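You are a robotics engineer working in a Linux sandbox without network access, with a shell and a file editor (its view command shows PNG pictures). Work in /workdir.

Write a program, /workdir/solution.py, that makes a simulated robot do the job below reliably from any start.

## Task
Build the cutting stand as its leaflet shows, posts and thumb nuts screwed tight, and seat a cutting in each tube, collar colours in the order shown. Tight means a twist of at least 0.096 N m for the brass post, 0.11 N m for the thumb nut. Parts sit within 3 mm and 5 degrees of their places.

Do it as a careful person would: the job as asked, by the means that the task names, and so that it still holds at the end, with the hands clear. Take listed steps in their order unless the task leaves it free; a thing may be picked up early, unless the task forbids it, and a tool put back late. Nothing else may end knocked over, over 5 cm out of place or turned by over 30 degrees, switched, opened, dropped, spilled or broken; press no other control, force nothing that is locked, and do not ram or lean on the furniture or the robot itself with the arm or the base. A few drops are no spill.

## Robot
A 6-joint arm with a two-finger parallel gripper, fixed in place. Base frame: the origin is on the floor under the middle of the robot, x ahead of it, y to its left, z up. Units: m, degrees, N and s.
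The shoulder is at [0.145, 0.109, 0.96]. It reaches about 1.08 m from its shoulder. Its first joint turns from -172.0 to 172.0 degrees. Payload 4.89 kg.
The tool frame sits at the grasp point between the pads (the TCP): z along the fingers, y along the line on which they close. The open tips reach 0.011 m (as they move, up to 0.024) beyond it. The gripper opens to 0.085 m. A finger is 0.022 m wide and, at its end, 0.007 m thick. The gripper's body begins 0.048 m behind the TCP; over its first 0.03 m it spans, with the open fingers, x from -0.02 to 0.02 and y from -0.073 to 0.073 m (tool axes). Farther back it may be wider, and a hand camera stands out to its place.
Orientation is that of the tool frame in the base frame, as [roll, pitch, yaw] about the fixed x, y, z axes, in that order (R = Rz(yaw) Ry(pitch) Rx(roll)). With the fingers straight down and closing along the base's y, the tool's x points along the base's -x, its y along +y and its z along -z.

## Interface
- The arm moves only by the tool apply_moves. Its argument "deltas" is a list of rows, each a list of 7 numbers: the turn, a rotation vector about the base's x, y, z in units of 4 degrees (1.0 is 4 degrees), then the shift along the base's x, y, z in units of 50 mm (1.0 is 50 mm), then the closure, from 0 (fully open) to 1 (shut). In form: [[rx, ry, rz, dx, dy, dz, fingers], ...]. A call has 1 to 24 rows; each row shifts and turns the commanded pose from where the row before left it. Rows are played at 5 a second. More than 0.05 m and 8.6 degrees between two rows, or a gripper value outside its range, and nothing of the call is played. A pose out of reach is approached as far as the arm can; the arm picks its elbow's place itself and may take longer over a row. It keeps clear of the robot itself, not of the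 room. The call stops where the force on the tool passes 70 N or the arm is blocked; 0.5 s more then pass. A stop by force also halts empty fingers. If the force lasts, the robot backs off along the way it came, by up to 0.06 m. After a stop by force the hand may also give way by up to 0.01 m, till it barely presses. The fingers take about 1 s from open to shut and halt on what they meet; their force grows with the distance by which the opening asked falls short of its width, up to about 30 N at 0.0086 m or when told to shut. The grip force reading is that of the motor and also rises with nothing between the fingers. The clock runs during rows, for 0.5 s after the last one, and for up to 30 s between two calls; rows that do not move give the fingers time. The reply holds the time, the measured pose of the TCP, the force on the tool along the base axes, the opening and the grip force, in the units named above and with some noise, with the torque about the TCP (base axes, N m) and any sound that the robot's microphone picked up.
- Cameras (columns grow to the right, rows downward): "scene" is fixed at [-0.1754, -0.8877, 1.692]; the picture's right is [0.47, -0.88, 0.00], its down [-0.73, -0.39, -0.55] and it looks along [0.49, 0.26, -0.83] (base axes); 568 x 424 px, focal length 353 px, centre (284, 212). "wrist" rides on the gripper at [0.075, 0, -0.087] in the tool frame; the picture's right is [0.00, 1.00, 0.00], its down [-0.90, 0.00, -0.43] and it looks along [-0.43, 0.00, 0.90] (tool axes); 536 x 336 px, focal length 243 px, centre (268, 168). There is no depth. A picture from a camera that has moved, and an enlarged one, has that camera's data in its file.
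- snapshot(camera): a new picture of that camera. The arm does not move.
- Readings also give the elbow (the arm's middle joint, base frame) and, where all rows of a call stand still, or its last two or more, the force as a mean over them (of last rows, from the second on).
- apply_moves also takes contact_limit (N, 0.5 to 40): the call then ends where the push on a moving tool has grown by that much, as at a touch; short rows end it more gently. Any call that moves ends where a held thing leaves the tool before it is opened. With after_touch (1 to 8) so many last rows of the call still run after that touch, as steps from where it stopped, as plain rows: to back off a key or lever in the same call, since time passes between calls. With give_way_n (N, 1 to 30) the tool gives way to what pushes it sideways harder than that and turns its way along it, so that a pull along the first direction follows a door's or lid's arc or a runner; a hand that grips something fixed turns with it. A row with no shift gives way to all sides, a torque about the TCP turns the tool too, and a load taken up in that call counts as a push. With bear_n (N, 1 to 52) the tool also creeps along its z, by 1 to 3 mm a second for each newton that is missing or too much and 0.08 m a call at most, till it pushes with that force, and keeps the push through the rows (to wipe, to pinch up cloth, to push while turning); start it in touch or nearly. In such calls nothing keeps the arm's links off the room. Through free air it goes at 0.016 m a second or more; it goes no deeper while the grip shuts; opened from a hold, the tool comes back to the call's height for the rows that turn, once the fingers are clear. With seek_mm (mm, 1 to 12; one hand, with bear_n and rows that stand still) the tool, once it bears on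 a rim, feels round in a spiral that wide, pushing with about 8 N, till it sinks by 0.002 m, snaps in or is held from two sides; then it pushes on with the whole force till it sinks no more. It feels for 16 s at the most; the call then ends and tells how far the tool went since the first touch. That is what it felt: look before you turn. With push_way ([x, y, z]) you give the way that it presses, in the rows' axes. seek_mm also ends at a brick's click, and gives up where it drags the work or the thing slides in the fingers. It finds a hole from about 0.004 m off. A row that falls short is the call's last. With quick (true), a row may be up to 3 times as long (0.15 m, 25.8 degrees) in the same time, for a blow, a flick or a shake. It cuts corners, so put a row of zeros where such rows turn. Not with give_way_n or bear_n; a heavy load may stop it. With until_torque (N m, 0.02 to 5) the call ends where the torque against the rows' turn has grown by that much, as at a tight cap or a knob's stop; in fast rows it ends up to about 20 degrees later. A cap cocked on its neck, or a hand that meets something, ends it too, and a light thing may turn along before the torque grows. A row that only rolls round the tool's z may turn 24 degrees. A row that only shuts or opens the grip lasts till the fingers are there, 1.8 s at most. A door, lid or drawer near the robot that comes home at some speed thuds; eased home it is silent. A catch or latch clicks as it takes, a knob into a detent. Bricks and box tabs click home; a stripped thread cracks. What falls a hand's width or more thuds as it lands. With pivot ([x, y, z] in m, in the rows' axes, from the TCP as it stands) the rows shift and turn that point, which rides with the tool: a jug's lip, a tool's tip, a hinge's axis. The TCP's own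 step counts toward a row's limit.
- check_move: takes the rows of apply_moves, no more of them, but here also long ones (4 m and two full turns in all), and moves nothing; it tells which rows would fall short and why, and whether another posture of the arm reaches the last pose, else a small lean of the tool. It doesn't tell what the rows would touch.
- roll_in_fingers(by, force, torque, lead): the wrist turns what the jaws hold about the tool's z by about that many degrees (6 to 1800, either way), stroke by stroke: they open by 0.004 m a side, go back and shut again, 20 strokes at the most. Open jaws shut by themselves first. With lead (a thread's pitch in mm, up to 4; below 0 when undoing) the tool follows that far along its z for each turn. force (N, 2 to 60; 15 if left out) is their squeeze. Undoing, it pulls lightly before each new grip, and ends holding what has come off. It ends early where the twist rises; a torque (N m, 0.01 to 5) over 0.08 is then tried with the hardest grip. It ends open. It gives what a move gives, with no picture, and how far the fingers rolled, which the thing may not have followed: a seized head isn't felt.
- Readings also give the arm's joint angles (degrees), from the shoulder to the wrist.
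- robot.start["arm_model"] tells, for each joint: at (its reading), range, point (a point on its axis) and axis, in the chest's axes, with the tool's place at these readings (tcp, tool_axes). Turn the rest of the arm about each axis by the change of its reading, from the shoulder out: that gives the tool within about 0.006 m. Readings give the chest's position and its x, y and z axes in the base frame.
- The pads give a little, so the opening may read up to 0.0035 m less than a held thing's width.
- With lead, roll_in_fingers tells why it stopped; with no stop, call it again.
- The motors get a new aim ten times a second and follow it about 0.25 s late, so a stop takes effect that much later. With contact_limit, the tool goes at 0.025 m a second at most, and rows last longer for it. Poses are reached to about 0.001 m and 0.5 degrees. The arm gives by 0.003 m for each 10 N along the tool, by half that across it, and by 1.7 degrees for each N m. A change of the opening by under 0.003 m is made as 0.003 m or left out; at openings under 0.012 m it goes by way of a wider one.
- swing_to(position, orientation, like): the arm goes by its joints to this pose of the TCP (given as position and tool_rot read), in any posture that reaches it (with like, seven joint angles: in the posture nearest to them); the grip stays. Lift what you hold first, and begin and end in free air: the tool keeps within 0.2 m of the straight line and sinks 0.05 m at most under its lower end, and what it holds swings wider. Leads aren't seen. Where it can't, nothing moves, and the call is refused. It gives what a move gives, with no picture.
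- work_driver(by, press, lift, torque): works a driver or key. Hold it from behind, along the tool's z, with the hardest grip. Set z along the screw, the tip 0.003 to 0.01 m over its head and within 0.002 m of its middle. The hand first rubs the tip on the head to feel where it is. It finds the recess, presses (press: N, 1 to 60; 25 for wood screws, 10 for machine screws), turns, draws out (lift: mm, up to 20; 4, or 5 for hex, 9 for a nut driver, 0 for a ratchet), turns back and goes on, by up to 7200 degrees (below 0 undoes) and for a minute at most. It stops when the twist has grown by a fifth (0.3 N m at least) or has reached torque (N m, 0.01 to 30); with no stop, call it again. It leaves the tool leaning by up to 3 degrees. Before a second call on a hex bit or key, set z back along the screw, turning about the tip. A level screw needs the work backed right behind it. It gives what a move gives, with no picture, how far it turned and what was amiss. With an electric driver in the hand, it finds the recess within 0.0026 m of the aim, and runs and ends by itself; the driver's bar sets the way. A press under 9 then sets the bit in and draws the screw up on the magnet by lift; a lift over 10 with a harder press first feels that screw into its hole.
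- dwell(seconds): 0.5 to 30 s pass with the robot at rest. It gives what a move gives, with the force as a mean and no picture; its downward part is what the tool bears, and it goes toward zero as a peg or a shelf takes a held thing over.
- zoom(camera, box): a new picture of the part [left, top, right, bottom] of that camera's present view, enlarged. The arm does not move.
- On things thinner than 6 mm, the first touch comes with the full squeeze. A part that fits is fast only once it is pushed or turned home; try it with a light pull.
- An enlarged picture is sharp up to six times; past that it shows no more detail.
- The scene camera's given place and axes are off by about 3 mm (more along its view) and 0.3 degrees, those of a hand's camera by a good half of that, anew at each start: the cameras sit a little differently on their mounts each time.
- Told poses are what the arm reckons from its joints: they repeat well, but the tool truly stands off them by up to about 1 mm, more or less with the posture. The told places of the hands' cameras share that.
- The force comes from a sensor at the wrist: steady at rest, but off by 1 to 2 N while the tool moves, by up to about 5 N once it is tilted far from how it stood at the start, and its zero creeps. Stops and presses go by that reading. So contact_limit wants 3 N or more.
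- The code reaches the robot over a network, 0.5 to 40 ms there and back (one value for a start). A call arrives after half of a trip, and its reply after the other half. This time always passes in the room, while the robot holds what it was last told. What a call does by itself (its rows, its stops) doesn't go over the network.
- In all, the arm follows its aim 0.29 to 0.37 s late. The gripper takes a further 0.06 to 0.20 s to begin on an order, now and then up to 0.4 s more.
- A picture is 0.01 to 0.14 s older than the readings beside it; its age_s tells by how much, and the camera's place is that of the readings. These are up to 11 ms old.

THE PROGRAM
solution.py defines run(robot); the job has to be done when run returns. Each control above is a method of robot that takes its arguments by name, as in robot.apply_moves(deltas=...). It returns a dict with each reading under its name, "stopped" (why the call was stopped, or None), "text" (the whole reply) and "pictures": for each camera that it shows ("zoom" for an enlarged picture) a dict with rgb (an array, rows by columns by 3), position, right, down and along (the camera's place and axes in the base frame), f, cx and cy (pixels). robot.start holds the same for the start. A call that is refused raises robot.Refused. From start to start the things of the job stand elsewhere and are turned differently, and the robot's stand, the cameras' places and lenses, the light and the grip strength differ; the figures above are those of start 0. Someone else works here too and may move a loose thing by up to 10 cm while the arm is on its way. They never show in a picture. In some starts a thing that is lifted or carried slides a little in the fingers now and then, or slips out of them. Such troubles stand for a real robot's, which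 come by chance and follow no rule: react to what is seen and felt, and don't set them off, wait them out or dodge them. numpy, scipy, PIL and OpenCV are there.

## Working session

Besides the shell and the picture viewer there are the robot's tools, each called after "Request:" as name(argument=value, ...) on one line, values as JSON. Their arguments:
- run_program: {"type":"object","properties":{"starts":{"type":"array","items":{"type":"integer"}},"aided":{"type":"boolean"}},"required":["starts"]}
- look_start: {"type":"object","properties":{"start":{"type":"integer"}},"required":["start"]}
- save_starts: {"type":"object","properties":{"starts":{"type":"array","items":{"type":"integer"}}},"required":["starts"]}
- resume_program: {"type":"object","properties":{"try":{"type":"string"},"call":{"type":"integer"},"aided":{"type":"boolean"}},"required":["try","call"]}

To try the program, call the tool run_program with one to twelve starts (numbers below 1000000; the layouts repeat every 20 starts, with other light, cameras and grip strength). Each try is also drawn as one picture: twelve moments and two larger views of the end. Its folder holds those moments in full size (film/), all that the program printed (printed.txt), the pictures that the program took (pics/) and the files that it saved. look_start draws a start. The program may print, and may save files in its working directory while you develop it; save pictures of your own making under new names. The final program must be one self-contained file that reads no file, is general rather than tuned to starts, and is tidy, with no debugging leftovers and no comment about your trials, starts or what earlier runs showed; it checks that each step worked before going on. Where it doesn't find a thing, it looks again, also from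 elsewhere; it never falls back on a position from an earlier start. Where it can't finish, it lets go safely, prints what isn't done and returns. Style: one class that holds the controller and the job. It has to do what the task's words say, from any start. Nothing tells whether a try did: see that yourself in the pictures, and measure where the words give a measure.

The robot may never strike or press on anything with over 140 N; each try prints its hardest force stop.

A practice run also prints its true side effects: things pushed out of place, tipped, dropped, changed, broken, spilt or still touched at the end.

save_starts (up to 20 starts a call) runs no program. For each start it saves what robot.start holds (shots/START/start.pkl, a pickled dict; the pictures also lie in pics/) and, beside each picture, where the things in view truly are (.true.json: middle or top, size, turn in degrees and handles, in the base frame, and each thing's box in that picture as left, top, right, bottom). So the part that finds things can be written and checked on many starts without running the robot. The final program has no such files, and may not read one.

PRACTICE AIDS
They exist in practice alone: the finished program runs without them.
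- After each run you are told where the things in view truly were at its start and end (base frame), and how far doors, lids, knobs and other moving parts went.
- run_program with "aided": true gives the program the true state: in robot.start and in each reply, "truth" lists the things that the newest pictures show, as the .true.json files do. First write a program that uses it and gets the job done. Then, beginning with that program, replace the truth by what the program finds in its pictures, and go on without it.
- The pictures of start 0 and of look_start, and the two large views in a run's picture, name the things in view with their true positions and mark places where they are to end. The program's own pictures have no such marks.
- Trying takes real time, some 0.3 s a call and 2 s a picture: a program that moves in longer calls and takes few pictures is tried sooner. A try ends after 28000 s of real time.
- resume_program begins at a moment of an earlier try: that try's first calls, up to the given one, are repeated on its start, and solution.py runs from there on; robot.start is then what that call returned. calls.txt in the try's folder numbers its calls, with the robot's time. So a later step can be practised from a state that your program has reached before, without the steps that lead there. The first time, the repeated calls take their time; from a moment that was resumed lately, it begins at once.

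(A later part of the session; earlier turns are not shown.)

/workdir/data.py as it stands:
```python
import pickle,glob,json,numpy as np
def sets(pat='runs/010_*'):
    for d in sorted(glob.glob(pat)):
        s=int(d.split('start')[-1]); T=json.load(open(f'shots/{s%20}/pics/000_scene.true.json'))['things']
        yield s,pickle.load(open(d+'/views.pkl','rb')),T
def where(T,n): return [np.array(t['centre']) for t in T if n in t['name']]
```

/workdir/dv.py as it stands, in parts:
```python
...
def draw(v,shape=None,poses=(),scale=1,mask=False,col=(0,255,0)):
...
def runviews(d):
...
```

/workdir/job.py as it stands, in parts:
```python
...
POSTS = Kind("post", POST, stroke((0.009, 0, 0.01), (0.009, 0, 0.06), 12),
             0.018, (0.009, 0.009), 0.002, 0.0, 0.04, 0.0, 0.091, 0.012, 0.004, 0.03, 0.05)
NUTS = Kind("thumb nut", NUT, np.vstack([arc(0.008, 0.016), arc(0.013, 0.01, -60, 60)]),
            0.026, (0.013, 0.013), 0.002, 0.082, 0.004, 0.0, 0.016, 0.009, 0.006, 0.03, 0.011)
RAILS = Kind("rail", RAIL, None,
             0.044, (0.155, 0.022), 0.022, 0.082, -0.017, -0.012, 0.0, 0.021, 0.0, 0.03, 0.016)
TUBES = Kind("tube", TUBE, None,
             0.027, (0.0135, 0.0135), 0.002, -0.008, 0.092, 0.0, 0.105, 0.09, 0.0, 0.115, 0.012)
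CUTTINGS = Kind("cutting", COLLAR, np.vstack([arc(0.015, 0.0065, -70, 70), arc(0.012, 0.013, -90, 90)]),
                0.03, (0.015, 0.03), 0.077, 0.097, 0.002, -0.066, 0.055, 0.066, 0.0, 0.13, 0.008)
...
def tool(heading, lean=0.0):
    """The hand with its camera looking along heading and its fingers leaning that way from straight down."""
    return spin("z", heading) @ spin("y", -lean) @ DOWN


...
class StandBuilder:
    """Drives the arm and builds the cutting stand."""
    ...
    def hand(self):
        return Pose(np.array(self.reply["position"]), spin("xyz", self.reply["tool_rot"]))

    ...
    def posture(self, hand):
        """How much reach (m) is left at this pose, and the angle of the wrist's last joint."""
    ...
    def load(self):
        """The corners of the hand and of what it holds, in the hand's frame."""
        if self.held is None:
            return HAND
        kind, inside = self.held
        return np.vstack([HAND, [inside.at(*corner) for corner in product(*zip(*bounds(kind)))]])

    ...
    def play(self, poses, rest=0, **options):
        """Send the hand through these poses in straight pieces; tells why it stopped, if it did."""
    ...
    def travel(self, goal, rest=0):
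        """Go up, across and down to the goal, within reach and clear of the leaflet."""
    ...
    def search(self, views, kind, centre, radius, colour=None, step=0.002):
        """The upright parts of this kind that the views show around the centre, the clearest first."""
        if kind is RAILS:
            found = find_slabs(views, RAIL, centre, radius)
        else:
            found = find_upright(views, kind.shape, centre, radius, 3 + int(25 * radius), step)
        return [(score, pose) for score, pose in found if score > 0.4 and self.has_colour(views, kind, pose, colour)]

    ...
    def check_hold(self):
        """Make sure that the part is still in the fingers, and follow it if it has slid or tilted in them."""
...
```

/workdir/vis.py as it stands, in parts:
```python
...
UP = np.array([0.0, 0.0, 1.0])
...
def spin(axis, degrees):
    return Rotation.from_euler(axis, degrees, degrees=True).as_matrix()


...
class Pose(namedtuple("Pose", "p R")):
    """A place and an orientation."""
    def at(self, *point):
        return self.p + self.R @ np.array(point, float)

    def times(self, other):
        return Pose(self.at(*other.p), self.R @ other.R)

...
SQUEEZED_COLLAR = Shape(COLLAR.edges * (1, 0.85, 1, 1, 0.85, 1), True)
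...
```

Request:
run_program(starts=[62])

```text
start 62: the program ran to its end; ended at 15 s after 36 calls; force stops 0; side effects: none; picture: runs/016_start62/film.png
truly, at the start (base frame, m): stand base middle [0.374, -0.739, 0.767], turned -123.0 degrees; tube rail middle [0.053, -0.909, 0.788], turned -45.0 degrees; glass tube middle [0.373, -0.39, 0.826], turned -132.0 degrees; pothos cutting middle [0.586, -0.432, 0.844], turned -42.0 degrees; glass tube middle [0.419, -0.431, 0.826], turned -132.0 degrees; inch plant cutting middle [0.447, -0.307, 0.843], turned -42.0 degrees; glass tube middle [0.465, -0.473, 0.826], turned -132.0 degrees; mint cutting middle [0.632, -0.473, 0.839], turned -42.0 degrees; glass tube middle [0.512, -0.514, 0.826], turned -132.0 degrees; coleus cutting middle [0.493, -0.349, 0.842], turned -42.0 degrees; glass tube middle [0.558, -0.556, 0.826], turned -132.0 degrees; pilea cutting middle [0.541, -0.389, 0.84], turned -42.0 degrees; brass post middle [0.12, -0.785, 0.819], turned -135.0 degrees; brass post middle [0.184, -0.849, 0.819], turned -135.0 degrees; thumb nut middle [0.048, -0.793, 0.782], turned -135.0 degrees; thumb nut middle [0.112, -0.857, 0.782], turned -135.0 degrees
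truly, at the end (base frame, m): stand base middle [0.374, -0.739, 0.767], turned -123.0 degrees; tube rail middle [0.053, -0.909, 0.788], turned -45.0 degrees; glass tube middle [0.373, -0.39, 0.826], turned -132.0 degrees; pothos cutting middle [0.586, -0.432, 0.844], turned -42.0 degrees; glass tube middle [0.419, -0.431, 0.826], turned -132.0 degrees; inch plant cutting middle [0.447, -0.307, 0.843], turned -42.0 degrees; glass tube middle [0.465, -0.473, 0.826], turned -132.0 degrees; mint cutting middle [0.632, -0.473, 0.839], turned -42.0 degrees; glass tube middle [0.512, -0.514, 0.826], turned -132.0 degrees; coleus cutting middle [0.493, -0.349, 0.842], turned -42.0 degrees; glass tube middle [0.558, -0.556, 0.826], turned -132.0 degrees; pilea cutting middle [0.541, -0.389, 0.84], turned -42.0 degrees; brass post middle [0.12, -0.785, 0.819], turned -135.0 degrees; brass post middle [0.184, -0.849, 0.819], turned -135.0 degrees; thumb nut middle [0.048, -0.793, 0.782], turned -135.0 degrees; thumb nut middle [0.112, -0.857, 0.782], turned -135.0 degrees
```

```bash
cd /workdir && cat runs/016_start62/log.txt
```

```text
1.0 0.5 0 az -70.0 swing -85.5 the arm would meet the robot's body
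0.9 0.5 0 az -70.0 swing -85.5 the arm would meet the robot's body
0.8 0.5 0 az -70.0 swing -85.5 the arm would meet the robot's body
1.0 0.35 0 az -70.0 swing -92.5 the arm would meet the robot's body
0.9 0.35 0 az -70.0 swing -92.5 the arm would meet the robot's body
0.8 0.35 0 az -70.0 swing -92.5 the arm would meet the robot's body
1.0 0.65 0 az -70.0 swing -81.9 the arm would meet the robot's body
0.9 0.65 0 az -70.0 swing -81.9 the arm would meet the robot's body
0.8 0.65 0 az -70.0 swing -81.9 the arm would meet the robot's body
1.0 0.8 0 az -112.0 swing -121.6 the arm would meet the robot's body
0.9 0.8 0 az -115.5 swing -125.1 the arm would meet the robot's body
0.8 0.8 0 every row is in reach
1.1 0.65 0 az -98.0 swing -109.9 the arm would meet the robot's body
1.0 0.65 0 az -98.0 swing -109.9 the arm would meet the robot's body
0.9 0.65 0 az -101.5 swing -113.4 the arm would meet the robot's body
1.1 0.5 0 az -101.5 swing -117.0 the arm would meet the robot's body
1.0 0.5 0 az -101.5 swing -117.0 the arm would meet the robot's body
0.9 0.5 0 az -101.5 swing -117.0 the arm would meet the robot's body
1.1 0.5 30 az -87.5 swing -108.2 the arm would meet the robot's body
1.0 0.5 30 az -87.5 swing -108.2 the arm would meet the robot's body
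0.9 0.5 30 az -87.5 swing -108.2 the arm would meet the robot's body
1.0 0.65 30 az -101.5 swing -116.2 the arm would meet the robot's body
0.9 0.65 30 az -94.5 swing -109.2 the arm would meet the robot's body
0.8 0.65 30 az -101.5 swing -116.2 the arm would meet the robot's body
1.0 0.8 30 az -101.5 swing -112.9 the arm would meet the robot's body
0.9 0.8 30 az -105.0 swing -116.4 the arm would meet the robot's body
0.8 0.8 30 az -115.5 swing -126.9 the arm would meet the robot's body
```

```bash
cd /workdir; cat runs/016_start62/calls.txt | head -20; python3 - <<'EOF'
import pickle,numpy as np
np.set_printoptions(precision=3,suppress=True)
for i in range(20):
    s=pickle.load(open(f'/workdir/shots/{i}/start.pkl','rb'))
    p=s['pictures']['scene']
    print(i, np.array(p['position']), np.array(p['along']), s['position'], s['tool_rot'], s['joint angles'], s['arm_model']['point'][0], s['chest position'])
EOF
```

```text
1 1.4 s apply_moves
2 1.4 s check_move
3 1.4 s check_move
4 1.4 s check_move
5 2.2 s apply_moves
6 2.3 s check_move
7 2.3 s check_move
8 2.3 s check_move
9 3.1 s apply_moves
10 3.1 s check_move
11 3.1 s check_move
12 3.1 s check_move
13 6.5 s apply_moves
14 6.5 s check_move
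15 6.5 s check_move
16 6.5 s check_move
17 8.1 s apply_moves
18 8.2 s check_move
19 8.2 s check_move
20 8.2 s check_move
0 [-0.175 -0.888  1.692] [ 0.489  0.262 -0.832] [0.4919, -0.1657, 1.0299] [-180.0, 0.0, -180.0] [-37.8, -4.5, 0.0, 111.1, 106.6, 90.0, -37.8] [0.06, 0.0, 0.0] [-0.0, -0.0, 0.96]
1 [-0.302 -0.725  1.625] [ 0.618  0.179 -0.765] [0.3922, -0.4354, 1.0435] [-179.9, 0.0, -180.0] [-66.8, 6.9, 0.0, 97.3, 104.3, 90.1, -66.8] [0.06, 0.0, 0.0] [0.0, -0.0, 0.96]
2 [-0.275 -0.853  1.621] [ 0.561  0.269 -0.783] [0.4608, -0.208, 1.0702] [-179.9, 0.0, -180.0] [-44.6, -7.4, 0.0, 107.6, 100.3, 90.1, -44.7] [0.06, 0.0, 0.0] [0.0002, -0.0001, 0.9599]
3 [0.292 0.006 1.682] [-0.022 -0.534 -0.845] [-0.1753, -0.7558, 1.0736] [-180.0, 0.0, -180.0] [-117.1, 43.2, 0.0, 40.1, 83.2, 90.0, -117.0] [0.06, 0.0, 0.0] [-0.0, 0.0, 0.9598]
4 [-0.53  -0.991  1.752] [ 0.677  0.297 -0.673] [0.5035, -0.1951, 1.0516] [-179.9, 0.0, 180.0] [-39.8, -2.1, 0.0, 105.6, 103.5, 90.0, -39.8] [0.06, 0.0, 0.0] [-0.0, 0.0001, 0.96]
5 [-0.562 -0.696  1.468] [ 0.78   0.115 -0.615] [0.3783, -0.3455, 1.1327] [180.0, 0.0, -180.0] [-63.9, -5.6, 0.0, 96.8, 91.2, 90.0, -63.9] [0.06, 0.0, 0.0] [0.0, 0.0, 0.96]
6 [0.623 0.025 1.499] [-0.357 -0.681 -0.639] [-0.2198, -0.744, 1.1047] [180.0, 0.0, 180.0] [-120.3, 45.1, 0.0, 32.0, 77.2, 90.0, -120.3] [0.06, 0.0, 0.0] [-0.0001, 0.0001, 0.9599]
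7 [-0.112 -0.839  1.658] [ 0.51   0.282 -0.813] [0.0791, -0.4892, 1.0434] [180.0, 0.0, 180.0] [-103.7, -1.1, 0.0, 105.8, 104.7, 90.0, -103.6] [0.06, 0.0, 0.0] [-0.0001, -0.0, 0.9602]
8 [-0.286 -0.933  1.602] [ 0.569  0.336 -0.751] [0.5274, -0.2891, 1.0547] [180.0, 0.0, 180.0] [-45.9, 6.8, 0.0, 95.8, 102.6, 90.0, -45.9] [0.06, 0.0, 0.0] [-0.0, 0.0, 0.9599]
9 [-0.524 -0.711  1.827] [ 0.692  0.123 -0.711] [0.4875, -0.2615, 1.0644] [180.0, 0.0, -180.0] [-47.0, -0.2, 0.0, 101.7, 101.6, 90.0, -47.0] [0.06, 0.0, 0.0] [0.0001, 0.0, 0.9601]
10 [-0.431 -0.689  1.499] [ 0.724  0.179 -0.666] [0.4779, -0.1234, 1.0745] [-180.0, 0.0, -180.0] [-34.4, -9.8, 0.0, 108.9, 99.1, 90.0, -34.4] [0.06, 0.0, 0.0] [0.0, 0.0002, 0.9599]
11 [-0.596 -0.486  1.749] [ 0.726  0.01  -0.687] [0.4699, -0.355, 1.1073] [-180.0, 0.0, -180.0] [-55.2, 4.7, 0.0, 90.3, 95.0, 90.0, -55.2] [0.06, 0.0, 0.0] [-0.0002, -0.0, 0.9597]
12 [0.514 0.081 1.613] [-0.156 -0.612 -0.775] [0.0309, -0.4471, 1.1201] [-180.0, -0.1, 180.0] [-111.1, -8.7, 0.0, 101.3, 92.7, 90.0, -111.1] [0.06, 0.0, 0.0] [0.0001, -0.0002, 0.9602]
13 [ 0.64  -0.069  1.636] [-0.271 -0.542 -0.795] [0.2577, -0.5665, 1.0841] [180.0, 0.0, 180.0] [-83.7, 13.0, 0.0, 84.0, 97.1, 90.0, -83.6] [0.06, 0.0, 0.0] [-0.0, -0.0, 0.9599]
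14 [-0.307 -0.947  1.49 ] [ 0.664  0.361 -0.655] [-0.0489, -0.5585, 1.1182] [-179.9, -0.1, -180.0] [-114.7, 8.2, 0.0, 84.8, 93.2, 90.0, -114.7] [0.06, 0.0, 0.0] [0.0001, 0.0001, 0.9601]
15 [-0.435 -1.077  1.415] [ 0.702  0.417 -0.577] [0.0046, -0.5286, 1.0721] [-180.0, 0.0, 180.0] [-110.6, 3.8, 0.0, 96.5, 100.4, 90.0, -110.6] [0.06, 0.0, 0.0] [-0.0, 0.0001, 0.96]
16 [0.693 0.237 1.404] [-0.311 -0.757 -0.574] [0.097, -0.4454, 1.1241] [180.0, 0.0, -180.0] [-102.7, -8.8, 0.0, 100.9, 92.0, 90.0, -102.7] [0.06, 0.0, 0.0] [0.0, 0.0, 0.96]
17 [-0.525 -0.617  1.391] [ 0.821  0.153 -0.55 ] [0.2159, -0.4953, 1.0864] [180.0, 0.0, -180.0] [-87.5, 1.8, 0.0, 96.5, 98.3, 90.0, -87.5] [0.06, 0.0, 0.0] [-0.0001, -0.0, 0.96]
18 [0.442 0.268 1.48 ] [-0.069 -0.764 -0.642] [0.1109, -0.4871, 1.111] [-180.0, 0.0, -180.0] [-99.9, -2.6, 0.0, 97.3, 94.7, 90.0, -99.9] [0.06, 0.0, 0.0] [0.0001, 0.0001, 0.9599]
19 [-0.42  -0.743  1.527] [ 0.744  0.071 -0.664] [0.1755, -0.4538, 1.125] [-179.9, 0.0, -180.0] [-92.4, -5.8, 0.0, 98.2, 92.4, 90.0, -92.4] [0.06, 0.0, 0.0] [-0.0001, -0.0001, 0.9602]
```

View /workdir/runs/016_start62/film.png

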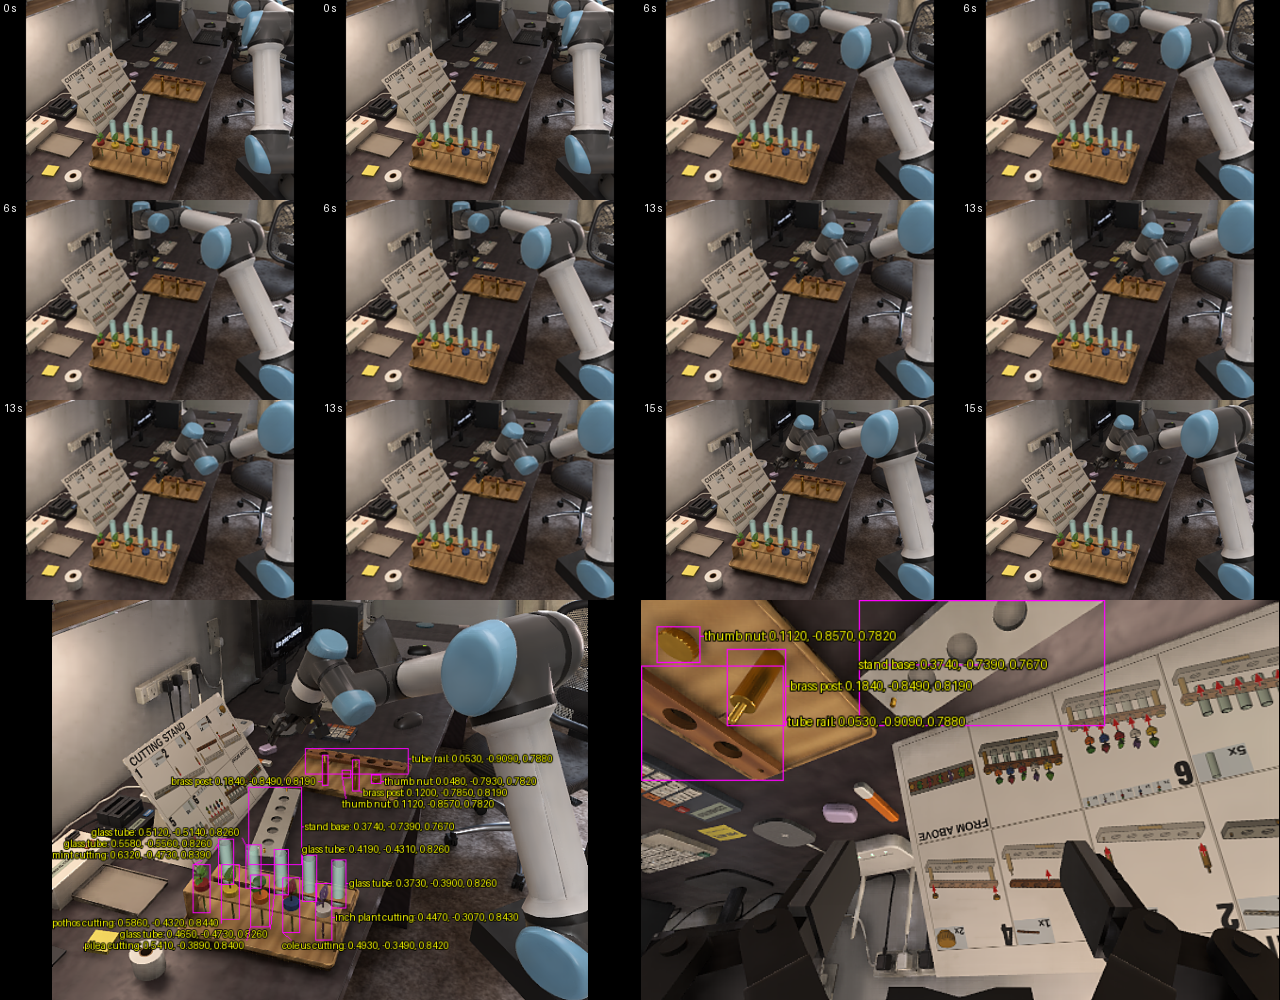

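```bash
cd /workdir && cat vis.py job.py > solution.py && cat >> solution.py <<'EOF'

def run(robot):
    import re
    b = StandBuilder(robot)
    f = open("log.txt", "w")
    def about(h, d):
        S = spin("z", d); return Pose(b.root + S @ (h.p - b.root), S @ h.R)
    j1 = b.reply["joint angles"][0]
    print("start", b.reply["joint angles"], file=f)
    b.play([about(b.hand, d) for d in np.linspace(0, -80 - j1, 12)[1:]])
    for r in (0.3, 0.35, 0.4, 0.45, 0.5, 0.55, 0.6, 0.65, 0.7, 0.73, 0.76, 0.79, 0.82, 0.85):
        b.travel(Pose(b.root * [1,1,0] + spin("z", -65)[:,0]*r + 1.03*UP, tool(-65)))
        h = b.hand; j = b.reply["joint angles"]
        js = np.r_[np.linspace(j[0], -100, 5)[1:], np.arange(-101.5, -131, -1.5)]
        rows, before = [], h
        for pose in [about(h, a - j[0]) for a in js]:
            turn = Rotation.from_matrix(pose.R @ before.R.T).as_rotvec(degrees=True)
            rows.append([*(turn/4), *((pose.p-before.p)/0.05), 0]); before = pose
        t = robot.check_move(deltas=np.array(rows).tolist())["text"]
        m = re.search(r"\(row (\d+): (.*?);", t)
        print(r, "j2", j[1], "reach", round(b.posture(h)[0], 3), (js[int(m[1]) - 1], m[2], t[:60]) if m else t[:40], file=f)
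    f.close()
EOF
```

```text
(no output)
```

Request:
run_program(starts=[62,0])

```text
start 62: the program ran to its end; ended at 21 s after 29 calls; force stops 0; side effects: none; picture: runs/017_start62/film.png
truly, at the start (base frame, m): stand base middle [0.374, -0.739, 0.767], turned -123.0 degrees; tube rail middle [0.053, -0.909, 0.788], turned -45.0 degrees; glass tube middle [0.373, -0.39, 0.826], turned -132.0 degrees; pothos cutting middle [0.586, -0.432, 0.844], turned -42.0 degrees; glass tube middle [0.419, -0.431, 0.826], turned -132.0 degrees; inch plant cutting middle [0.447, -0.307, 0.843], turned -42.0 degrees; glass tube middle [0.465, -0.473, 0.826], turned -132.0 degrees; mint cutting middle [0.632, -0.473, 0.839], turned -42.0 degrees; glass tube middle [0.512, -0.514, 0.826], turned -132.0 degrees; coleus cutting middle [0.493, -0.349, 0.842], turned -42.0 degrees; glass tube middle [0.558, -0.556, 0.826], turned -132.0 degrees; pilea cutting middle [0.541, -0.389, 0.84], turned -42.0 degrees; brass post middle [0.12, -0.785, 0.819], turned -135.0 degrees; brass post middle [0.184, -0.849, 0.819], turned -135.0 degrees; thumb nut middle [0.048, -0.793, 0.782], turned -135.0 degrees; thumb nut middle [0.112, -0.857, 0.782], turned -135.0 degrees
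truly, at the end (base frame, m): stand base middle [0.374, -0.739, 0.767], turned -123.0 degrees; tube rail middle [0.053, -0.909, 0.788], turned -45.0 degrees; glass tube middle [0.373, -0.39, 0.826], turned -132.0 degrees; pothos cutting middle [0.586, -0.432, 0.844], turned -42.0 degrees; glass tube middle [0.419, -0.431, 0.826], turned -132.0 degrees; inch plant cutting middle [0.447, -0.307, 0.843], turned -42.0 degrees; glass tube middle [0.465, -0.473, 0.826], turned -132.0 degrees; mint cutting middle [0.632, -0.473, 0.839], turned -42.0 degrees; glass tube middle [0.512, -0.514, 0.826], turned -132.0 degrees; coleus cutting middle [0.493, -0.349, 0.842], turned -42.0 degrees; glass tube middle [0.558, -0.556, 0.826], turned -132.0 degrees; pilea cutting middle [0.541, -0.389, 0.84], turned -42.0 degrees; brass post middle [0.12, -0.785, 0.819], turned -135.0 degrees; brass post middle [0.184, -0.849, 0.819], turned -135.0 degrees; thumb nut middle [0.048, -0.793, 0.782], turned -135.0 degrees; thumb nut middle [0.112, -0.857, 0.782], turned -135.0 degrees

start 0: the program ran to its end; ended at 19 s after 29 calls; force stops 0; side effects: none; picture: runs/017_start0/film.png
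truly, at the start (base frame, m): stand base middle [0.382, -0.711, 0.767], turned -134.0 degrees; tube rail middle [0.074, -0.941, 0.788], turned -45.0 degrees; glass tube middle [0.44, -0.412, 0.826], turned -135.0 degrees; pothos cutting middle [0.65, -0.464, 0.844], turned -45.0 degrees; glass tube middle [0.484, -0.455, 0.826], turned -135.0 degrees; inch plant cutting middle [0.518, -0.333, 0.843], turned -45.0 degrees; glass tube middle [0.528, -0.499, 0.826], turned -135.0 degrees; mint cutting middle [0.694, -0.508, 0.839], turned -45.0 degrees; glass tube middle [0.572, -0.543, 0.826], turned -135.0 degrees; coleus cutting middle [0.562, -0.377, 0.842], turned -45.0 degrees; glass tube middle [0.616, -0.586, 0.826], turned -135.0 degrees; pilea cutting middle [0.608, -0.419, 0.84], turned -45.0 degrees; brass post middle [0.141, -0.817, 0.819], turned -135.0 degrees; brass post middle [0.205, -0.881, 0.819], turned -135.0 degrees; thumb nut middle [0.069, -0.826, 0.782], turned -135.0 degrees; thumb nut middle [0.133, -0.889, 0.782], turned -135.0 degrees
truly, at the end (base frame, m): stand base middle [0.382, -0.711, 0.767], turned -134.0 degrees; tube rail middle [0.074, -0.941, 0.788], turned -45.0 degrees; glass tube middle [0.44, -0.412, 0.826], turned -135.0 degrees; glass tube middle [0.484, -0.455, 0.826], turned -135.0 degrees; glass tube middle [0.528, -0.499, 0.826], turned -135.0 degrees; glass tube middle [0.572, -0.543, 0.826], turned -135.0 degrees; glass tube middle [0.616, -0.586, 0.826], turned -135.0 degrees; brass post middle [0.141, -0.817, 0.819], turned -135.0 degrees; brass post middle [0.205, -0.881, 0.819], turned -135.0 degrees; thumb nut middle [0.069, -0.826, 0.782], turned -135.0 degrees; thumb nut middle [0.133, -0.889, 0.782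], turned -135.0 degrees; cutting stand leaflet middle [0.537, -0.896, 0.883], turned -132.0 degrees; rail tray middle [0.117, -0.899, 0.766], turned -135.0 degrees; cutting tray middle [0.57, -0.456, 0.799], turned -135.0 degrees
```

```bash
cd /workdir && cut -c1-150 runs/017_start62/log.txt runs/017_start0/log.txt
```

```text
start [-117.5, 42.9, 0.0, 50.9, 93.9, 89.9, -117.5]
0.3 j2 -31.6 reach 0.459 (np.float64(-112.0), "the arm would meet the robot's body", 'would fall short: row 12, 13, 14, 15, 16, 17, 18, 19, 20, 21')
0.35 j2 -21.9 reach 0.425 (np.float64(-109.0), "the arm would meet the robot's body", 'would fall short: row 10, 11, 12, 13, 14, 15, 16, 17, 18, 19')
0.4 j2 -13.9 reach 0.394 (np.float64(-107.5), "the arm would meet the robot's body", 'would fall short: row 9, 10, 11, 12, 13, 14, 15, 16, 17, 18,')
0.45 j2 -6.5 reach 0.358 (np.float64(-112.0), "the arm would meet the robot's body", 'would fall short: row 12, 13, 14, 15, 16, 17, 18, 19, 20, 21')
0.5 j2 0.9 reach 0.318 (np.float64(-115.0), "the arm would meet the robot's body", 'would fall short: row 14, 15, 16, 17, 18, 19, 20, 21, 22, 23')
0.55 j2 7.7 reach 0.277 (np.float64(-115.0), "the arm would meet the robot's body", 'would fall short: row 14, 15, 16, 17, 18, 19, 20, 21, 22, 23')
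0.6 j2 14.4 reach 0.234 (np.float64(-112.0), "the arm would meet the robot's body", 'would fall short: row 12, 13, 14, 15, 16, 17, 18, 19, 20, 21')
0.65 j2 21.0 reach 0.191 (np.float64(-109.0), "the arm would meet the robot's body", 'would fall short: row 10, 11, 12, 13, 14, 15, 16, 17, 18, 19')
0.7 j2 27.9 reach 0.148 (np.float64(-112.0), "the arm would meet the robot's body", 'would fall short: row 12, 13, 14, 15, 16, 17, 18, 19, 20, 21')
0.73 j2 32.5 reach 0.118 (np.float64(-113.5), "the arm would meet the robot's body", 'would fall short: row 13, 14, 15, 16, 17, 18, 19, 20, 21, 22')
0.76 j2 37.0 reach 0.092 (np.float64(-115.0), "the arm would meet the robot's body", 'would fall short: row 14, 15, 16, 17, 18, 19, 20, 21, 22, 23')
0.79 j2 42.5 reach 0.064 (np.float64(-118.0), "the arm would meet the robot's body", 'would fall short: row 16, 17, 18, 19, 20, 21, 22, 23, 24 (ro')
0.82 j2 48.3 reach 0.038 (np.float64(-125.5), "the arm would meet the robot's body", 'would fall short: row 21, 22, 23, 24 (row 21: the arm would ')
0.85 j2 57.1 reach 0.007 every row is in reach
start [-37.8, -4.5, 0.0, 111.1, 106.6, 90.0, -37.8]
0.3 j2 -31.2 reach 0.457 (np.float64(-112.0), "the arm would meet the robot's body", 'would fall short: row 12, 13, 14, 15, 16, 17, 18, 19, 20, 21')
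0.35 j2 -22.0 reach 0.426 (np.float64(-109.0), "the arm would meet the robot's body", 'would fall short: row 10, 11, 12, 13, 14, 15, 16, 17, 18, 19')
0.4 j2 -13.9 reach 0.394 (np.float64(-107.5), "the arm would meet the robot's body", 'would fall short: row 9, 10, 11, 12, 13, 14, 15, 16, 17, 18,')
0.45 j2 -6.3 reach 0.357 (np.float64(-112.0), "the arm would meet the robot's body", 'would fall short: row 12, 13, 14, 15, 16, 17, 18, 19, 20, 21')
0.5 j2 0.8 reach 0.318 (np.float64(-116.5), "the arm would meet the robot's body", 'would fall short: row 15, 16, 17, 18, 19, 20, 21, 22, 23, 24')
0.55 j2 7.6 reach 0.278 (np.float64(-115.0), "the arm would meet the robot's body", 'would fall short: row 14, 15, 16, 17, 18, 19, 20, 21, 22, 23')
0.6 j2 14.4 reach 0.235 (np.float64(-112.0), "the arm would meet the robot's body", 'would fall short: row 12, 13, 14, 15, 16, 17, 18, 19, 20, 21')
0.65 j2 21.2 reach 0.19 (np.float64(-109.0), "the arm would meet the robot's body", 'would fall short: row 10, 11, 12, 13, 14, 15, 16, 17, 18, 19')
0.7 j2 28.1 reach 0.146 (np.float64(-112.0), "the arm would meet the robot's body", 'would fall short: row 12, 13, 14, 15, 16, 17, 18, 19, 20, 21')
0.73 j2 32.6 reach 0.118 (np.float64(-113.5), "the arm would meet the robot's body", 'would fall short: row 13, 14, 15, 16, 17, 18, 19, 20, 21, 22')
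0.76 j2 37.2 reach 0.092 (np.float64(-115.0), "the arm would meet the robot's body", 'would fall short: row 14, 15, 16, 17, 18, 19, 20, 21, 22, 23')
0.79 j2 42.4 reach 0.064 (np.float64(-118.0), "the arm would meet the robot's body", 'would fall short: row 16, 17, 18, 19, 20, 21, 22, 23, 24 (ro')
0.82 j2 48.5 reach 0.037 (np.float64(-125.5), "the arm would meet the robot's body", 'would fall short: row 21, 22, 23, 24 (row 21: the arm would ')
0.85 j2 56.7 reach 0.008 every row is in reach
```

```bash
cd /workdir
cat > r1.py <<'EOF'
from dv import *
import pickle,sys
exec(open('job.py').read())
K={k.name:k for k in (POSTS,NUTS,RAILS,TUBES,CUTTINGS)}
NAMES = {"post": ("post", 0.0455), "thumb nut": ("nut", 0.008), "rail": ("rail", -0.006), "tube": ("glass", 0.0525), "cutting": ("cutting", -0.007)}
ims=[]
for s in (60,62,63,64,68,69,70):
    V=runviews(f'013_start{s}'); n=max(V); v=V[n]
    kind=K[v.held[0]]; inside=Pose(*v.held[1])
    b=StandBuilder.__new__(StandBuilder); b.held=(kind,inside)
    b.reply={'position':v.hand.p,'tool_rot':Rotation.from_matrix(v.hand.R).as_euler('xyz',degrees=True),'grip_width':v.w}
    b.picture=lambda *a:v; b.shows_leaves=lambda *a:True
    b.note=lambda *a:print(s,n,[round(x,2) if isinstance(x,float) else x for x in a[2:7]])
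    b.check_hold()
    name,h=NAMES[kind.name]
    for lab,p in (('old',v.hand.times(inside)),('new',v.hand.times(b.held[1]))):
        c=p.at(0,0,h); t=min([t for t in v.truth if name in t['name']],key=lambda t:np.linalg.norm(c-t['centre']))
        print('   ',kind.name,lab,((c-t['centre'])@v.hand.R*1000).round(1),'tilt',np.degrees(np.arccos(p.R[2,2])).round(1),'true',t['tilt'],'w',v.w)
    sh=SQUEEZED_COLLAR if kind is CUTTINGS else kind.shape
    im=draw(v,sh,[v.hand.times(inside)])
    v.rgb=im; ims.append(draw(v,sh,[v.hand.times(b.held[1])],col=(255,0,0)))
montage(ims,3,'view/a.png')
EOF
python3 r1.py
```

```text
60 286 [0.54, 0.73, array([ 0.1475, -0.0722,  0.6108]), 4.81, 'ADOPT']
    cutting old [ 1.7 -0.5  2.1] tilt nan true 0 w 0.0251
    cutting new [ 2.8 -0.6  1.5] tilt 4.8 true 0 w 0.0251
62 152 [0.62, 0.78, array([ 0.3711,  0.2009, -0.8427]), -6.99, 'ADOPT']
    thumb nut old [-0.6  0.1 -0.6] tilt 0.6 true 1 w 0.026
    thumb nut new [-1.2  0.4  0.2] tilt 7.1 true 1 w 0.026
63 318 [0.46, 0.62, array([ 0.0575,  0.241 , -0.499 ]), 6.27, 'ADOPT']
    cutting old [-1.   0.4  1.5] tilt 0.7 true 1 w 0.0248
    cutting new [0.6 0.5 2. ] tilt 6.5 true 1 w 0.0248
64 101 [0.04, 0.86, array([-0.2104, -0.136 , -9.7066]), 0.15, 'ADOPT']
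    rail old [ 0.2  0.2 -9.1] tilt 0.2 true 0 w 0.0441
    rail new [0.3 0.  0.6] tilt nan true 0 w 0.0441
68 240 [0.6, 0.74, array([ 3.0333, -0.274 , -4.044 ]), -1.66, 'ADOPT']
    tube old [-0.4 -0.2  0.7] tilt 0.6 true 1 w 0.0268
    tube new [-4.8 -0.2  4.8] tilt 1.3 true 1 w 0.0268/workdir/r1.py:18: RuntimeWarning: invalid value encountered in arccos
  print('   ',kind.name,lab,((c-t['centre'])@v.hand.R*1000).round(1),'tilt',np.degrees(np.arccos(p.R[2,2])).round(1),'true',t['tilt'],'w',v.w)
Traceback (most recent call last):
  File "/workdir/r1.py", line 8, in <module>
    V=runviews(f'013_start{s}'); n=max(V); v=V[n]
  File "/workdir/dv.py", line 21, in runviews
    E=pickle.load(open(f'runs/{d}/views.pkl','rb'))
                  ~~~~^^^^^^^^^^^^^^^^^^^^^^^^^^^^
FileNotFoundError: [Errno 2] No such file or directory: 'runs/013_start69/views.pkl'
```

View /workdir/view/a.png

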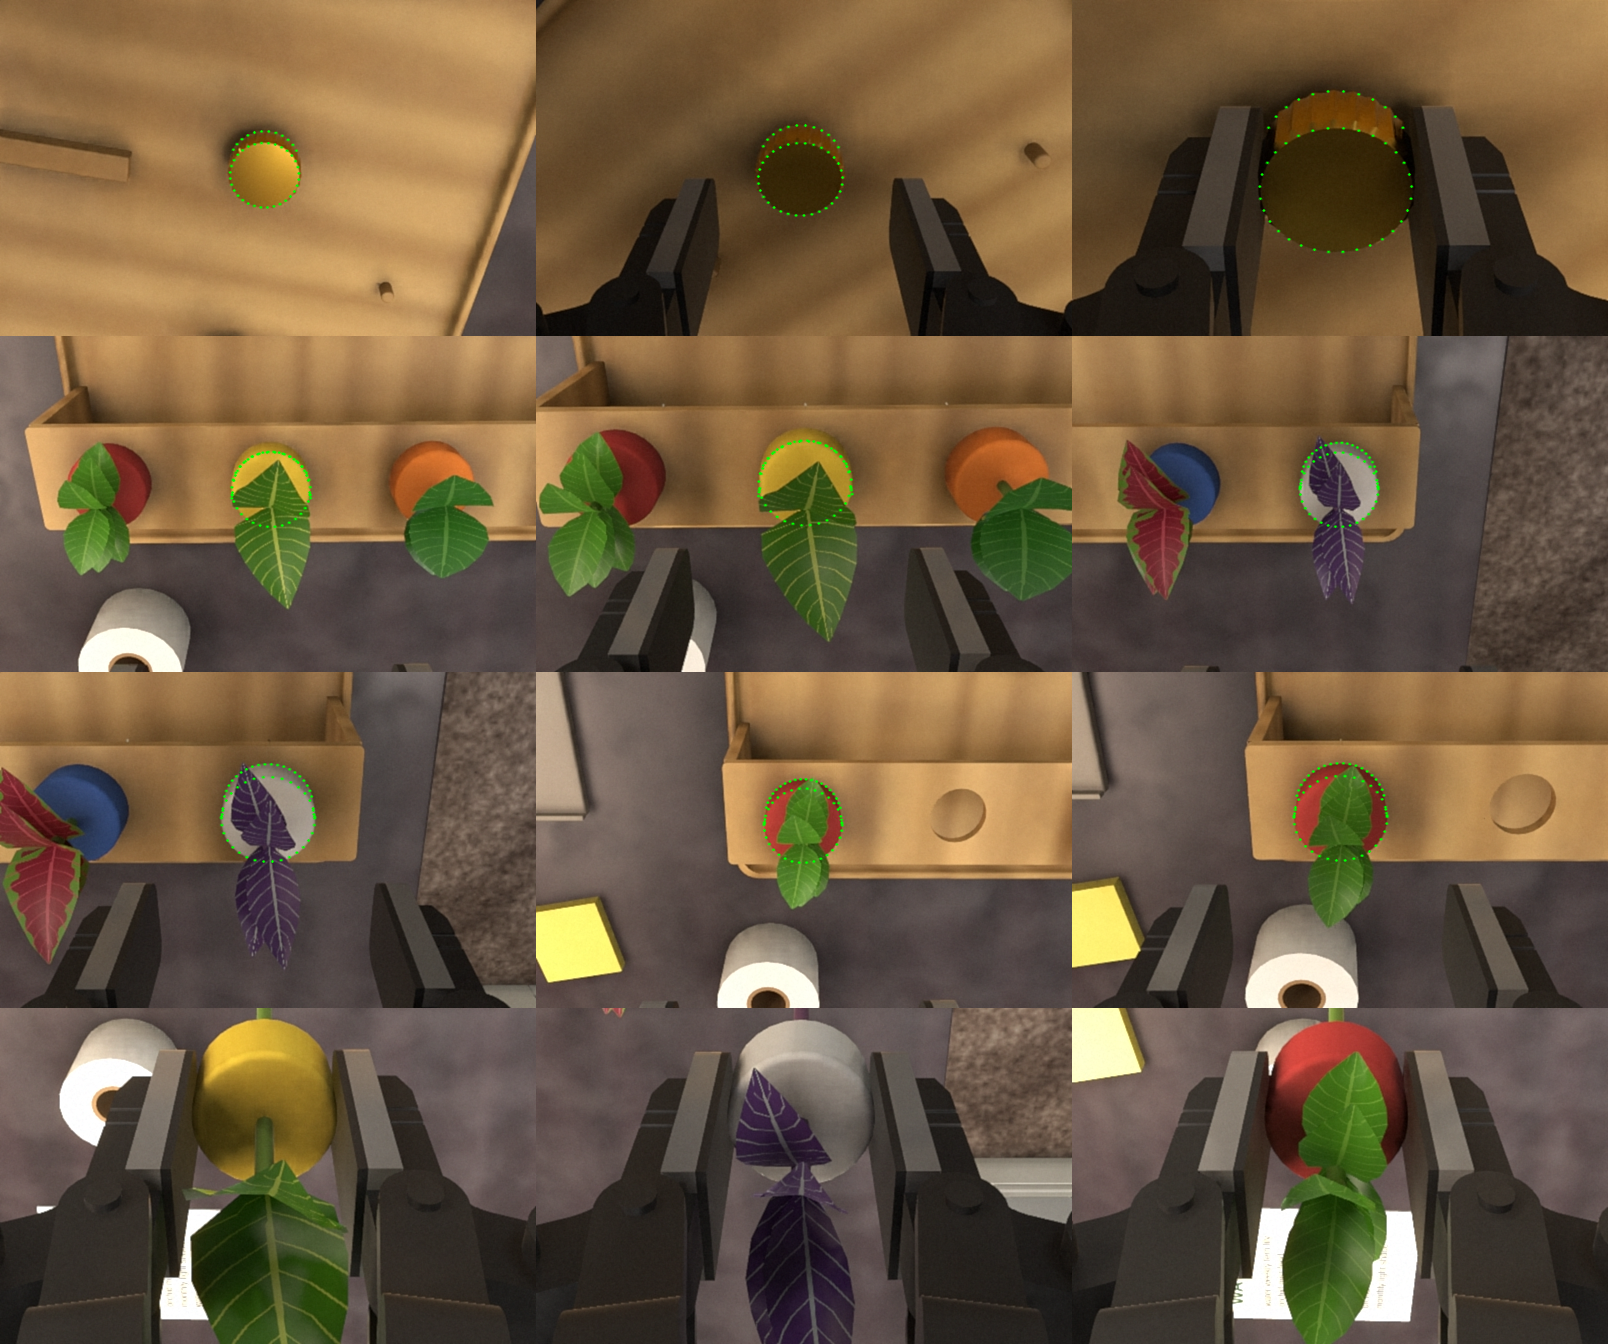

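```bash
cd /workdir && tail -n 12 runs/013_start69/log.txt | cut -c1-200; cat runs/013_start69/printed.txt | tail -5 | cut -c1-200; echo; grep -v TRUTH runs/013_start70/log.txt | tail -n 22 | head -8 | cut -c1-200; echo; grep -v TRUTH runs/013_start66/log.txt | grep -n -A22 "stock ('thumb" | head -60 | cut -c1-220
```

```text
    self.fetch(step.kind, step.colour)
    ~~~~~~~~~~^^^^^^^^^^^^^^^^^^^^^^^^
  File "solution.py", line 888, in fetch
    if self.take(kind, guess.turned(self.row) if kind is CUTTINGS else guess, colour):
       ~~~~~~~~~^^^^^^^^^^^^^^^^^^^^^^^^^^^^^^^^^^^^^^^^^^^^^^^^^^^^^^^^^^^^^^^^^^^^^
  File "solution.py", line 845, in take
    self.check_hold()
    ~~~~~~~~~~~~~~~^^
  File "solution.py", line 878, in check_hold
    self.note("held", kind, same, score, change.p * 1000, float(np.degrees(change.R[0, 2])), "ADOPT" * adopt, pose)
                                                                                             ~~~~~~~~^~~~~~~
TypeError: can't multiply sequence by non-int of type 'numpy.bool'
  File "solution.py", line 1165, in run
    b.call("snapshot", camera="scene"); print("TRUTH", [(t["name"], t["centre"], t["yaw"], t["tilt"]) for t in b.truth], file=b.log)
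                                                                                 ~^^^^^^^
KeyError: 'yaw'

  File "solution.py", line 1161, in run
    b.work()
    ~~~~~~^^
  File "solution.py", line 1092, in work
    self.build()
    ~~~~~~~~~~^^
  File "solution.py", line 1064, in build
    self.mount_part(step)

42:106 374.1 stock ('thumb nut', None) [(0.69, array([ 0.014 , -0.8276,  0.7739])), (0.68, array([ 0.0894, -1.0192,  0.7739])), (0.6, array([ 0.0778, -0.8911,  0.7739]))]
43-108 381.9 close thumb nut 0.664 [ 0.0134 -0.8285  0.7739] yaw 0.0 tilt 0.0 ERR [ 0.4  0.5 -0.1] tyaw -135.0 ttilt 0
44-110 385.5 over thumb nut 0.788 [ 0.0127 -0.8284  0.7739] yaw 0.0 tilt 0.0 ERR [-0.3  0.6 -0.1] tyaw -135.0 ttilt 0
45-116 392.2 grip thumb nut 0.026 32.700 [-1.3, -0.1, 2.1]
46-118 393.4 held thumb nut 0.773 0.773 [ 0.0959  0.0219 -0.0237] 0.012  [ 0.0124 -0.8278  0.8043] yaw 0.4 tilt 0.4 ERR [ 0.2  0.4 -0.3] tyaw -135.0 ttilt 0 w 0.026
47-120 397.0 stand 0.895 194 [ 0.3075 -0.7263  0.7719] yaw -145.8 tilt 0.0 ERR [ 0.5  0.7 -0.1] tyaw -145.0 ttilt 0
48-121 397.0 held thumb nut 0.746 0.744 [ 0.2548  0.11   -0.1484] -0.402  [ 0.3123 -0.7335  0.9704] yaw 37.7 tilt 0.2 ERR [ 0.2  0.5 -0.4] tyaw -98.0 ttilt 0 w 0.026
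49-123 399.4 held thumb nut 0.902 0.903 [0.1137 0.0163 0.0749] -0.473  [ 0.4241 -0.6461  0.8849] yaw 37.7 tilt 0.3 ERR [0.6 0.5 0.1] tyaw -98.0 ttilt 0 w 0.026
50-128 404.4 lowered thumb nut 0 [-0.0009 -0.0002  0.0063] [-3.0, 1.0, -3.8] True
51-129 426.5 rolled thumb nut 170.000 True [0.0025 0.0001 0.0365]
52-144 445.1 twist [0.02, 0.01, 0.02, 0.01, 0.03, 0.02, 0.02, 0.02, 0.02, 0.03, 0.01, 0.02, 0.02, 0.02]
53-145 447.3 rolled thumb nut 0.000 True [0.0023 0.0001 0.0364]
54-160 465.9 twist [0.02, 0.02, 0.02, 0.02, 0.01, 0.03, 0.02, 0.03, 0.03, 0.03, 0.02, 0.02, 0.01, 0.01]
55-161 468.1 rolled thumb nut 0.000 True [0.0023 0.     0.0363]
56-176 486.7 twist [0.02, 0.03, 0.02, 0.02, 0.01, 0.03, 0.02, 0.02, 0.03, 0.02, 0.02, 0.02, 0.02, 0.02]
57-177 488.9 rolled thumb nut 0.000 True [0.0022 0.     0.0363]
58-192 507.5 twist [0.03, 0.03, 0.04, 0.03, 0.02, 0.01, 0.02, 0.02, 0.03, 0.02, 0.03, 0.02, 0.0, 0.02]
59-193 509.7 rolled thumb nut 0.000 True [ 0.0022 -0.0002  0.0363]
60-208 528.3 twist [0.02, 0.03, 0.02, 0.02, 0.02, 0.03, 0.03, 0.03, 0.02, 0.02, 0.03, 0.03, 0.03, 0.02]
61-209 530.5 rolled thumb nut 0.000 True [ 0.0022 -0.0003  0.0363]
62-224 549.1 twist [0.02, 0.02, 0.03, 0.02, 0.01, 0.02, 0.02, 0.02, 0.02, 0.02, 0.02, 0.02, 0.02, 0.01]
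63-225 551.3 rolled thumb nut 0.000 True [ 0.0019 -0.0007  0.0364]
64-240 569.9 twist [0.01, 0.02, 0.02, 0.02, 0.02, 0.01, 0.02, 0.01, 0.01, 0.01, 0.01, 0.0, 0.02, 0.0]
```

```bash
cd /workdir && cat vis.py job.py > solution.py && cat >> solution.py <<'EOF'

def run(robot):
    from PIL import Image
    print(robot.start["text"][:600])
    ims = []
    def z():
        ims.append(robot.zoom(camera="wrist", box=[198, 100, 338, 200])["pictures"]["zoom"]["rgb"][:336, :470])
    z()
    for k in range(5):
        r = robot.roll_in_fingers(by=60, force=15, torque=0.2, lead=1.0)
        print([ (k, r[k]) for k in r if k in ("stopped", "position", "ft_force", "torque", "grip_width", "fingers rolled", "heard", "time")])
        z()
    Image.fromarray(np.vstack([np.hstack(ims[:3]), np.hstack(ims[3:])])).save("m.png")
EOF
```

```text
(no output)
```

Request:
resume_program(try="013_start66", call=128)

```text
start 66: the program ran to its end; ended at 439 s after 11 calls; force stops 0; side effects: none; picture: runs/018_start66/film.png
truly, at the start (base frame, m): stand base middle [0.307, -0.727, 0.767], turned -145.0 degrees; tube rail middle [0.018, -0.944, 0.788], turned -45.0 degrees; glass tube middle [0.366, -0.408, 0.826], turned -134.0 degrees; pothos cutting middle [0.577, -0.459, 0.844], turned -44.0 degrees; glass tube middle [0.411, -0.452, 0.826], turned -134.0 degrees; inch plant cutting middle [0.444, -0.329, 0.843], turned -44.0 degrees; glass tube middle [0.455, -0.495, 0.826], turned -134.0 degrees; mint cutting middle [0.621, -0.502, 0.839], turned -44.0 degrees; glass tube middle [0.499, -0.538, 0.826], turned -134.0 degrees; coleus cutting middle [0.488, -0.372, 0.842], turned -44.0 degrees; glass tube middle [0.544, -0.581, 0.826], turned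 -134.0 degrees; pilea cutting middle [0.534, -0.414, 0.84], turned -44.0 degrees; brass post middle [0.085, -0.82, 0.819], turned -135.0 degrees; brass post middle [0.148, -0.884, 0.819], turned -135.0 degrees; thumb nut middle [0.013, -0.829, 0.782], turned -135.0 degrees; thumb nut middle [0.076, -0.892, 0.782], turned -135.0 degrees
truly, at the end (base frame, m): stand base middle [0.307, -0.727, 0.767], turned -145.0 degrees; tube rail middle [0.308, -0.728, 0.848], turned -145.0 degrees; glass tube middle [0.366, -0.408, 0.826], turned -134.0 degrees; glass tube middle [0.411, -0.452, 0.826], turned -134.0 degrees; inch plant cutting middle [0.444, -0.329, 0.843], turned -44.0 degrees; glass tube middle [0.455, -0.495, 0.826], turned -134.0 degrees; mint cutting middle [0.621, -0.502, 0.839], turned -44.0 degrees; glass tube middle [0.499, -0.538, 0.826], turned -134.0 degrees; coleus cutting middle [0.488, -0.372, 0.842], turned -44.0 degrees; pilea cutting middle [0.534, -0.414, 0.84], turned -44.0 degrees; brass post middle [0.423, -0.647, 0.818], turned -102.0 degrees; brass post middle [0.191, -0.808, 0.818], turned -106.0 degrees; thumb nut middle [0.446, -0.632, 0.761], turned 42.0 degrees; thumb nut middle [0.076, -0.892, 0.782], turned -135.0 degrees; cutting tray middle [0.497, -0.452, 0.799], turned -134.0 degrees; cutting stand leaflet middle [0.488, -0.898, 0.883], turned -135.0 degrees
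time: 404.4
position: [0.4232, -0.6469, 0.8878]
tool_rot: [-179.8, 0.3, 124.3]
ft_force: [-3.0, 1.0, -3.8]
torque: [-0.06, 0.08, 0.04]
grip_width: 0.0257
finger_force: 32.8
joint angles: [-71.1, 39.4, 0.0, 74.4, 114.2, 90.1, -15.3]
elbow: [0.1541, -0.253, 1.2879]
joints allow a turn about the tool's z of: [190.0, -160.0]
chest position: [-0.0001, -0.0001, 0.9601]
chest axes: [[1.0, 0.0, 0.0], [0.0, 1.0, 0.0001], [0.0, -0.0001, 1.0]]
stopped in row 4: the force on the tool changed by as much as was asked; the commanded pose now lies on the row's line, as far along as the tool got
[('stopped', None), ('time', 410.9), ('position', [0.4266, -0.6473, 0.8931]), ('ft_force', [-0.8, 0.2, 0.4]), ('torque', [-0.04, -0.12, 0.0]), ('grip_width', 0.0388), ('fingers rolled', 60.0)]
[('stopped', None), ('time', 418.0), ('position', [0.4278, -0.6483, 0.8975]), ('ft_force', [-0.4, 0.4, 0.4]), ('torque', [-0.07, -0.05, 0.01]), ('grip_width', 0.0192), ('fingers rolled', 60.0)]
[('stopped', 'the grip shut on nothing'), ('time', 435.0), ('position', [0.4274, -0.6485, 0.8957]), ('ft_force', [-1.6, 0.8, -0.5]), ('torque', [-0.14, -0.23, 0.0]), ('grip_width', 0.0), ('heard', 'thud'), ('fingers rolled', 50.0)]
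[('stopped', 'the jaws are shut, and hold nothing'), ('time', 437.2), ('position', [0.4274, -0.6485, 0.8957]), ('ft_force', [-1.4, 0.6, -0.2]), ('torque', [-0.1, -0.2, 0.01]), ('grip_width', 0.0), ('fingers rolled', 0.0)]
[('stopped', 'the jaws are shut, and hold nothing'), ('time', 439.4), ('position', [0.4273, -0.6485, 0.8957]), ('ft_force', [-1.5, 0.2, -0.1]), ('torque', [-0.04, -0.22, 0.02]), ('grip_width', 0.0), ('fingers rolled', 0.0)]
```

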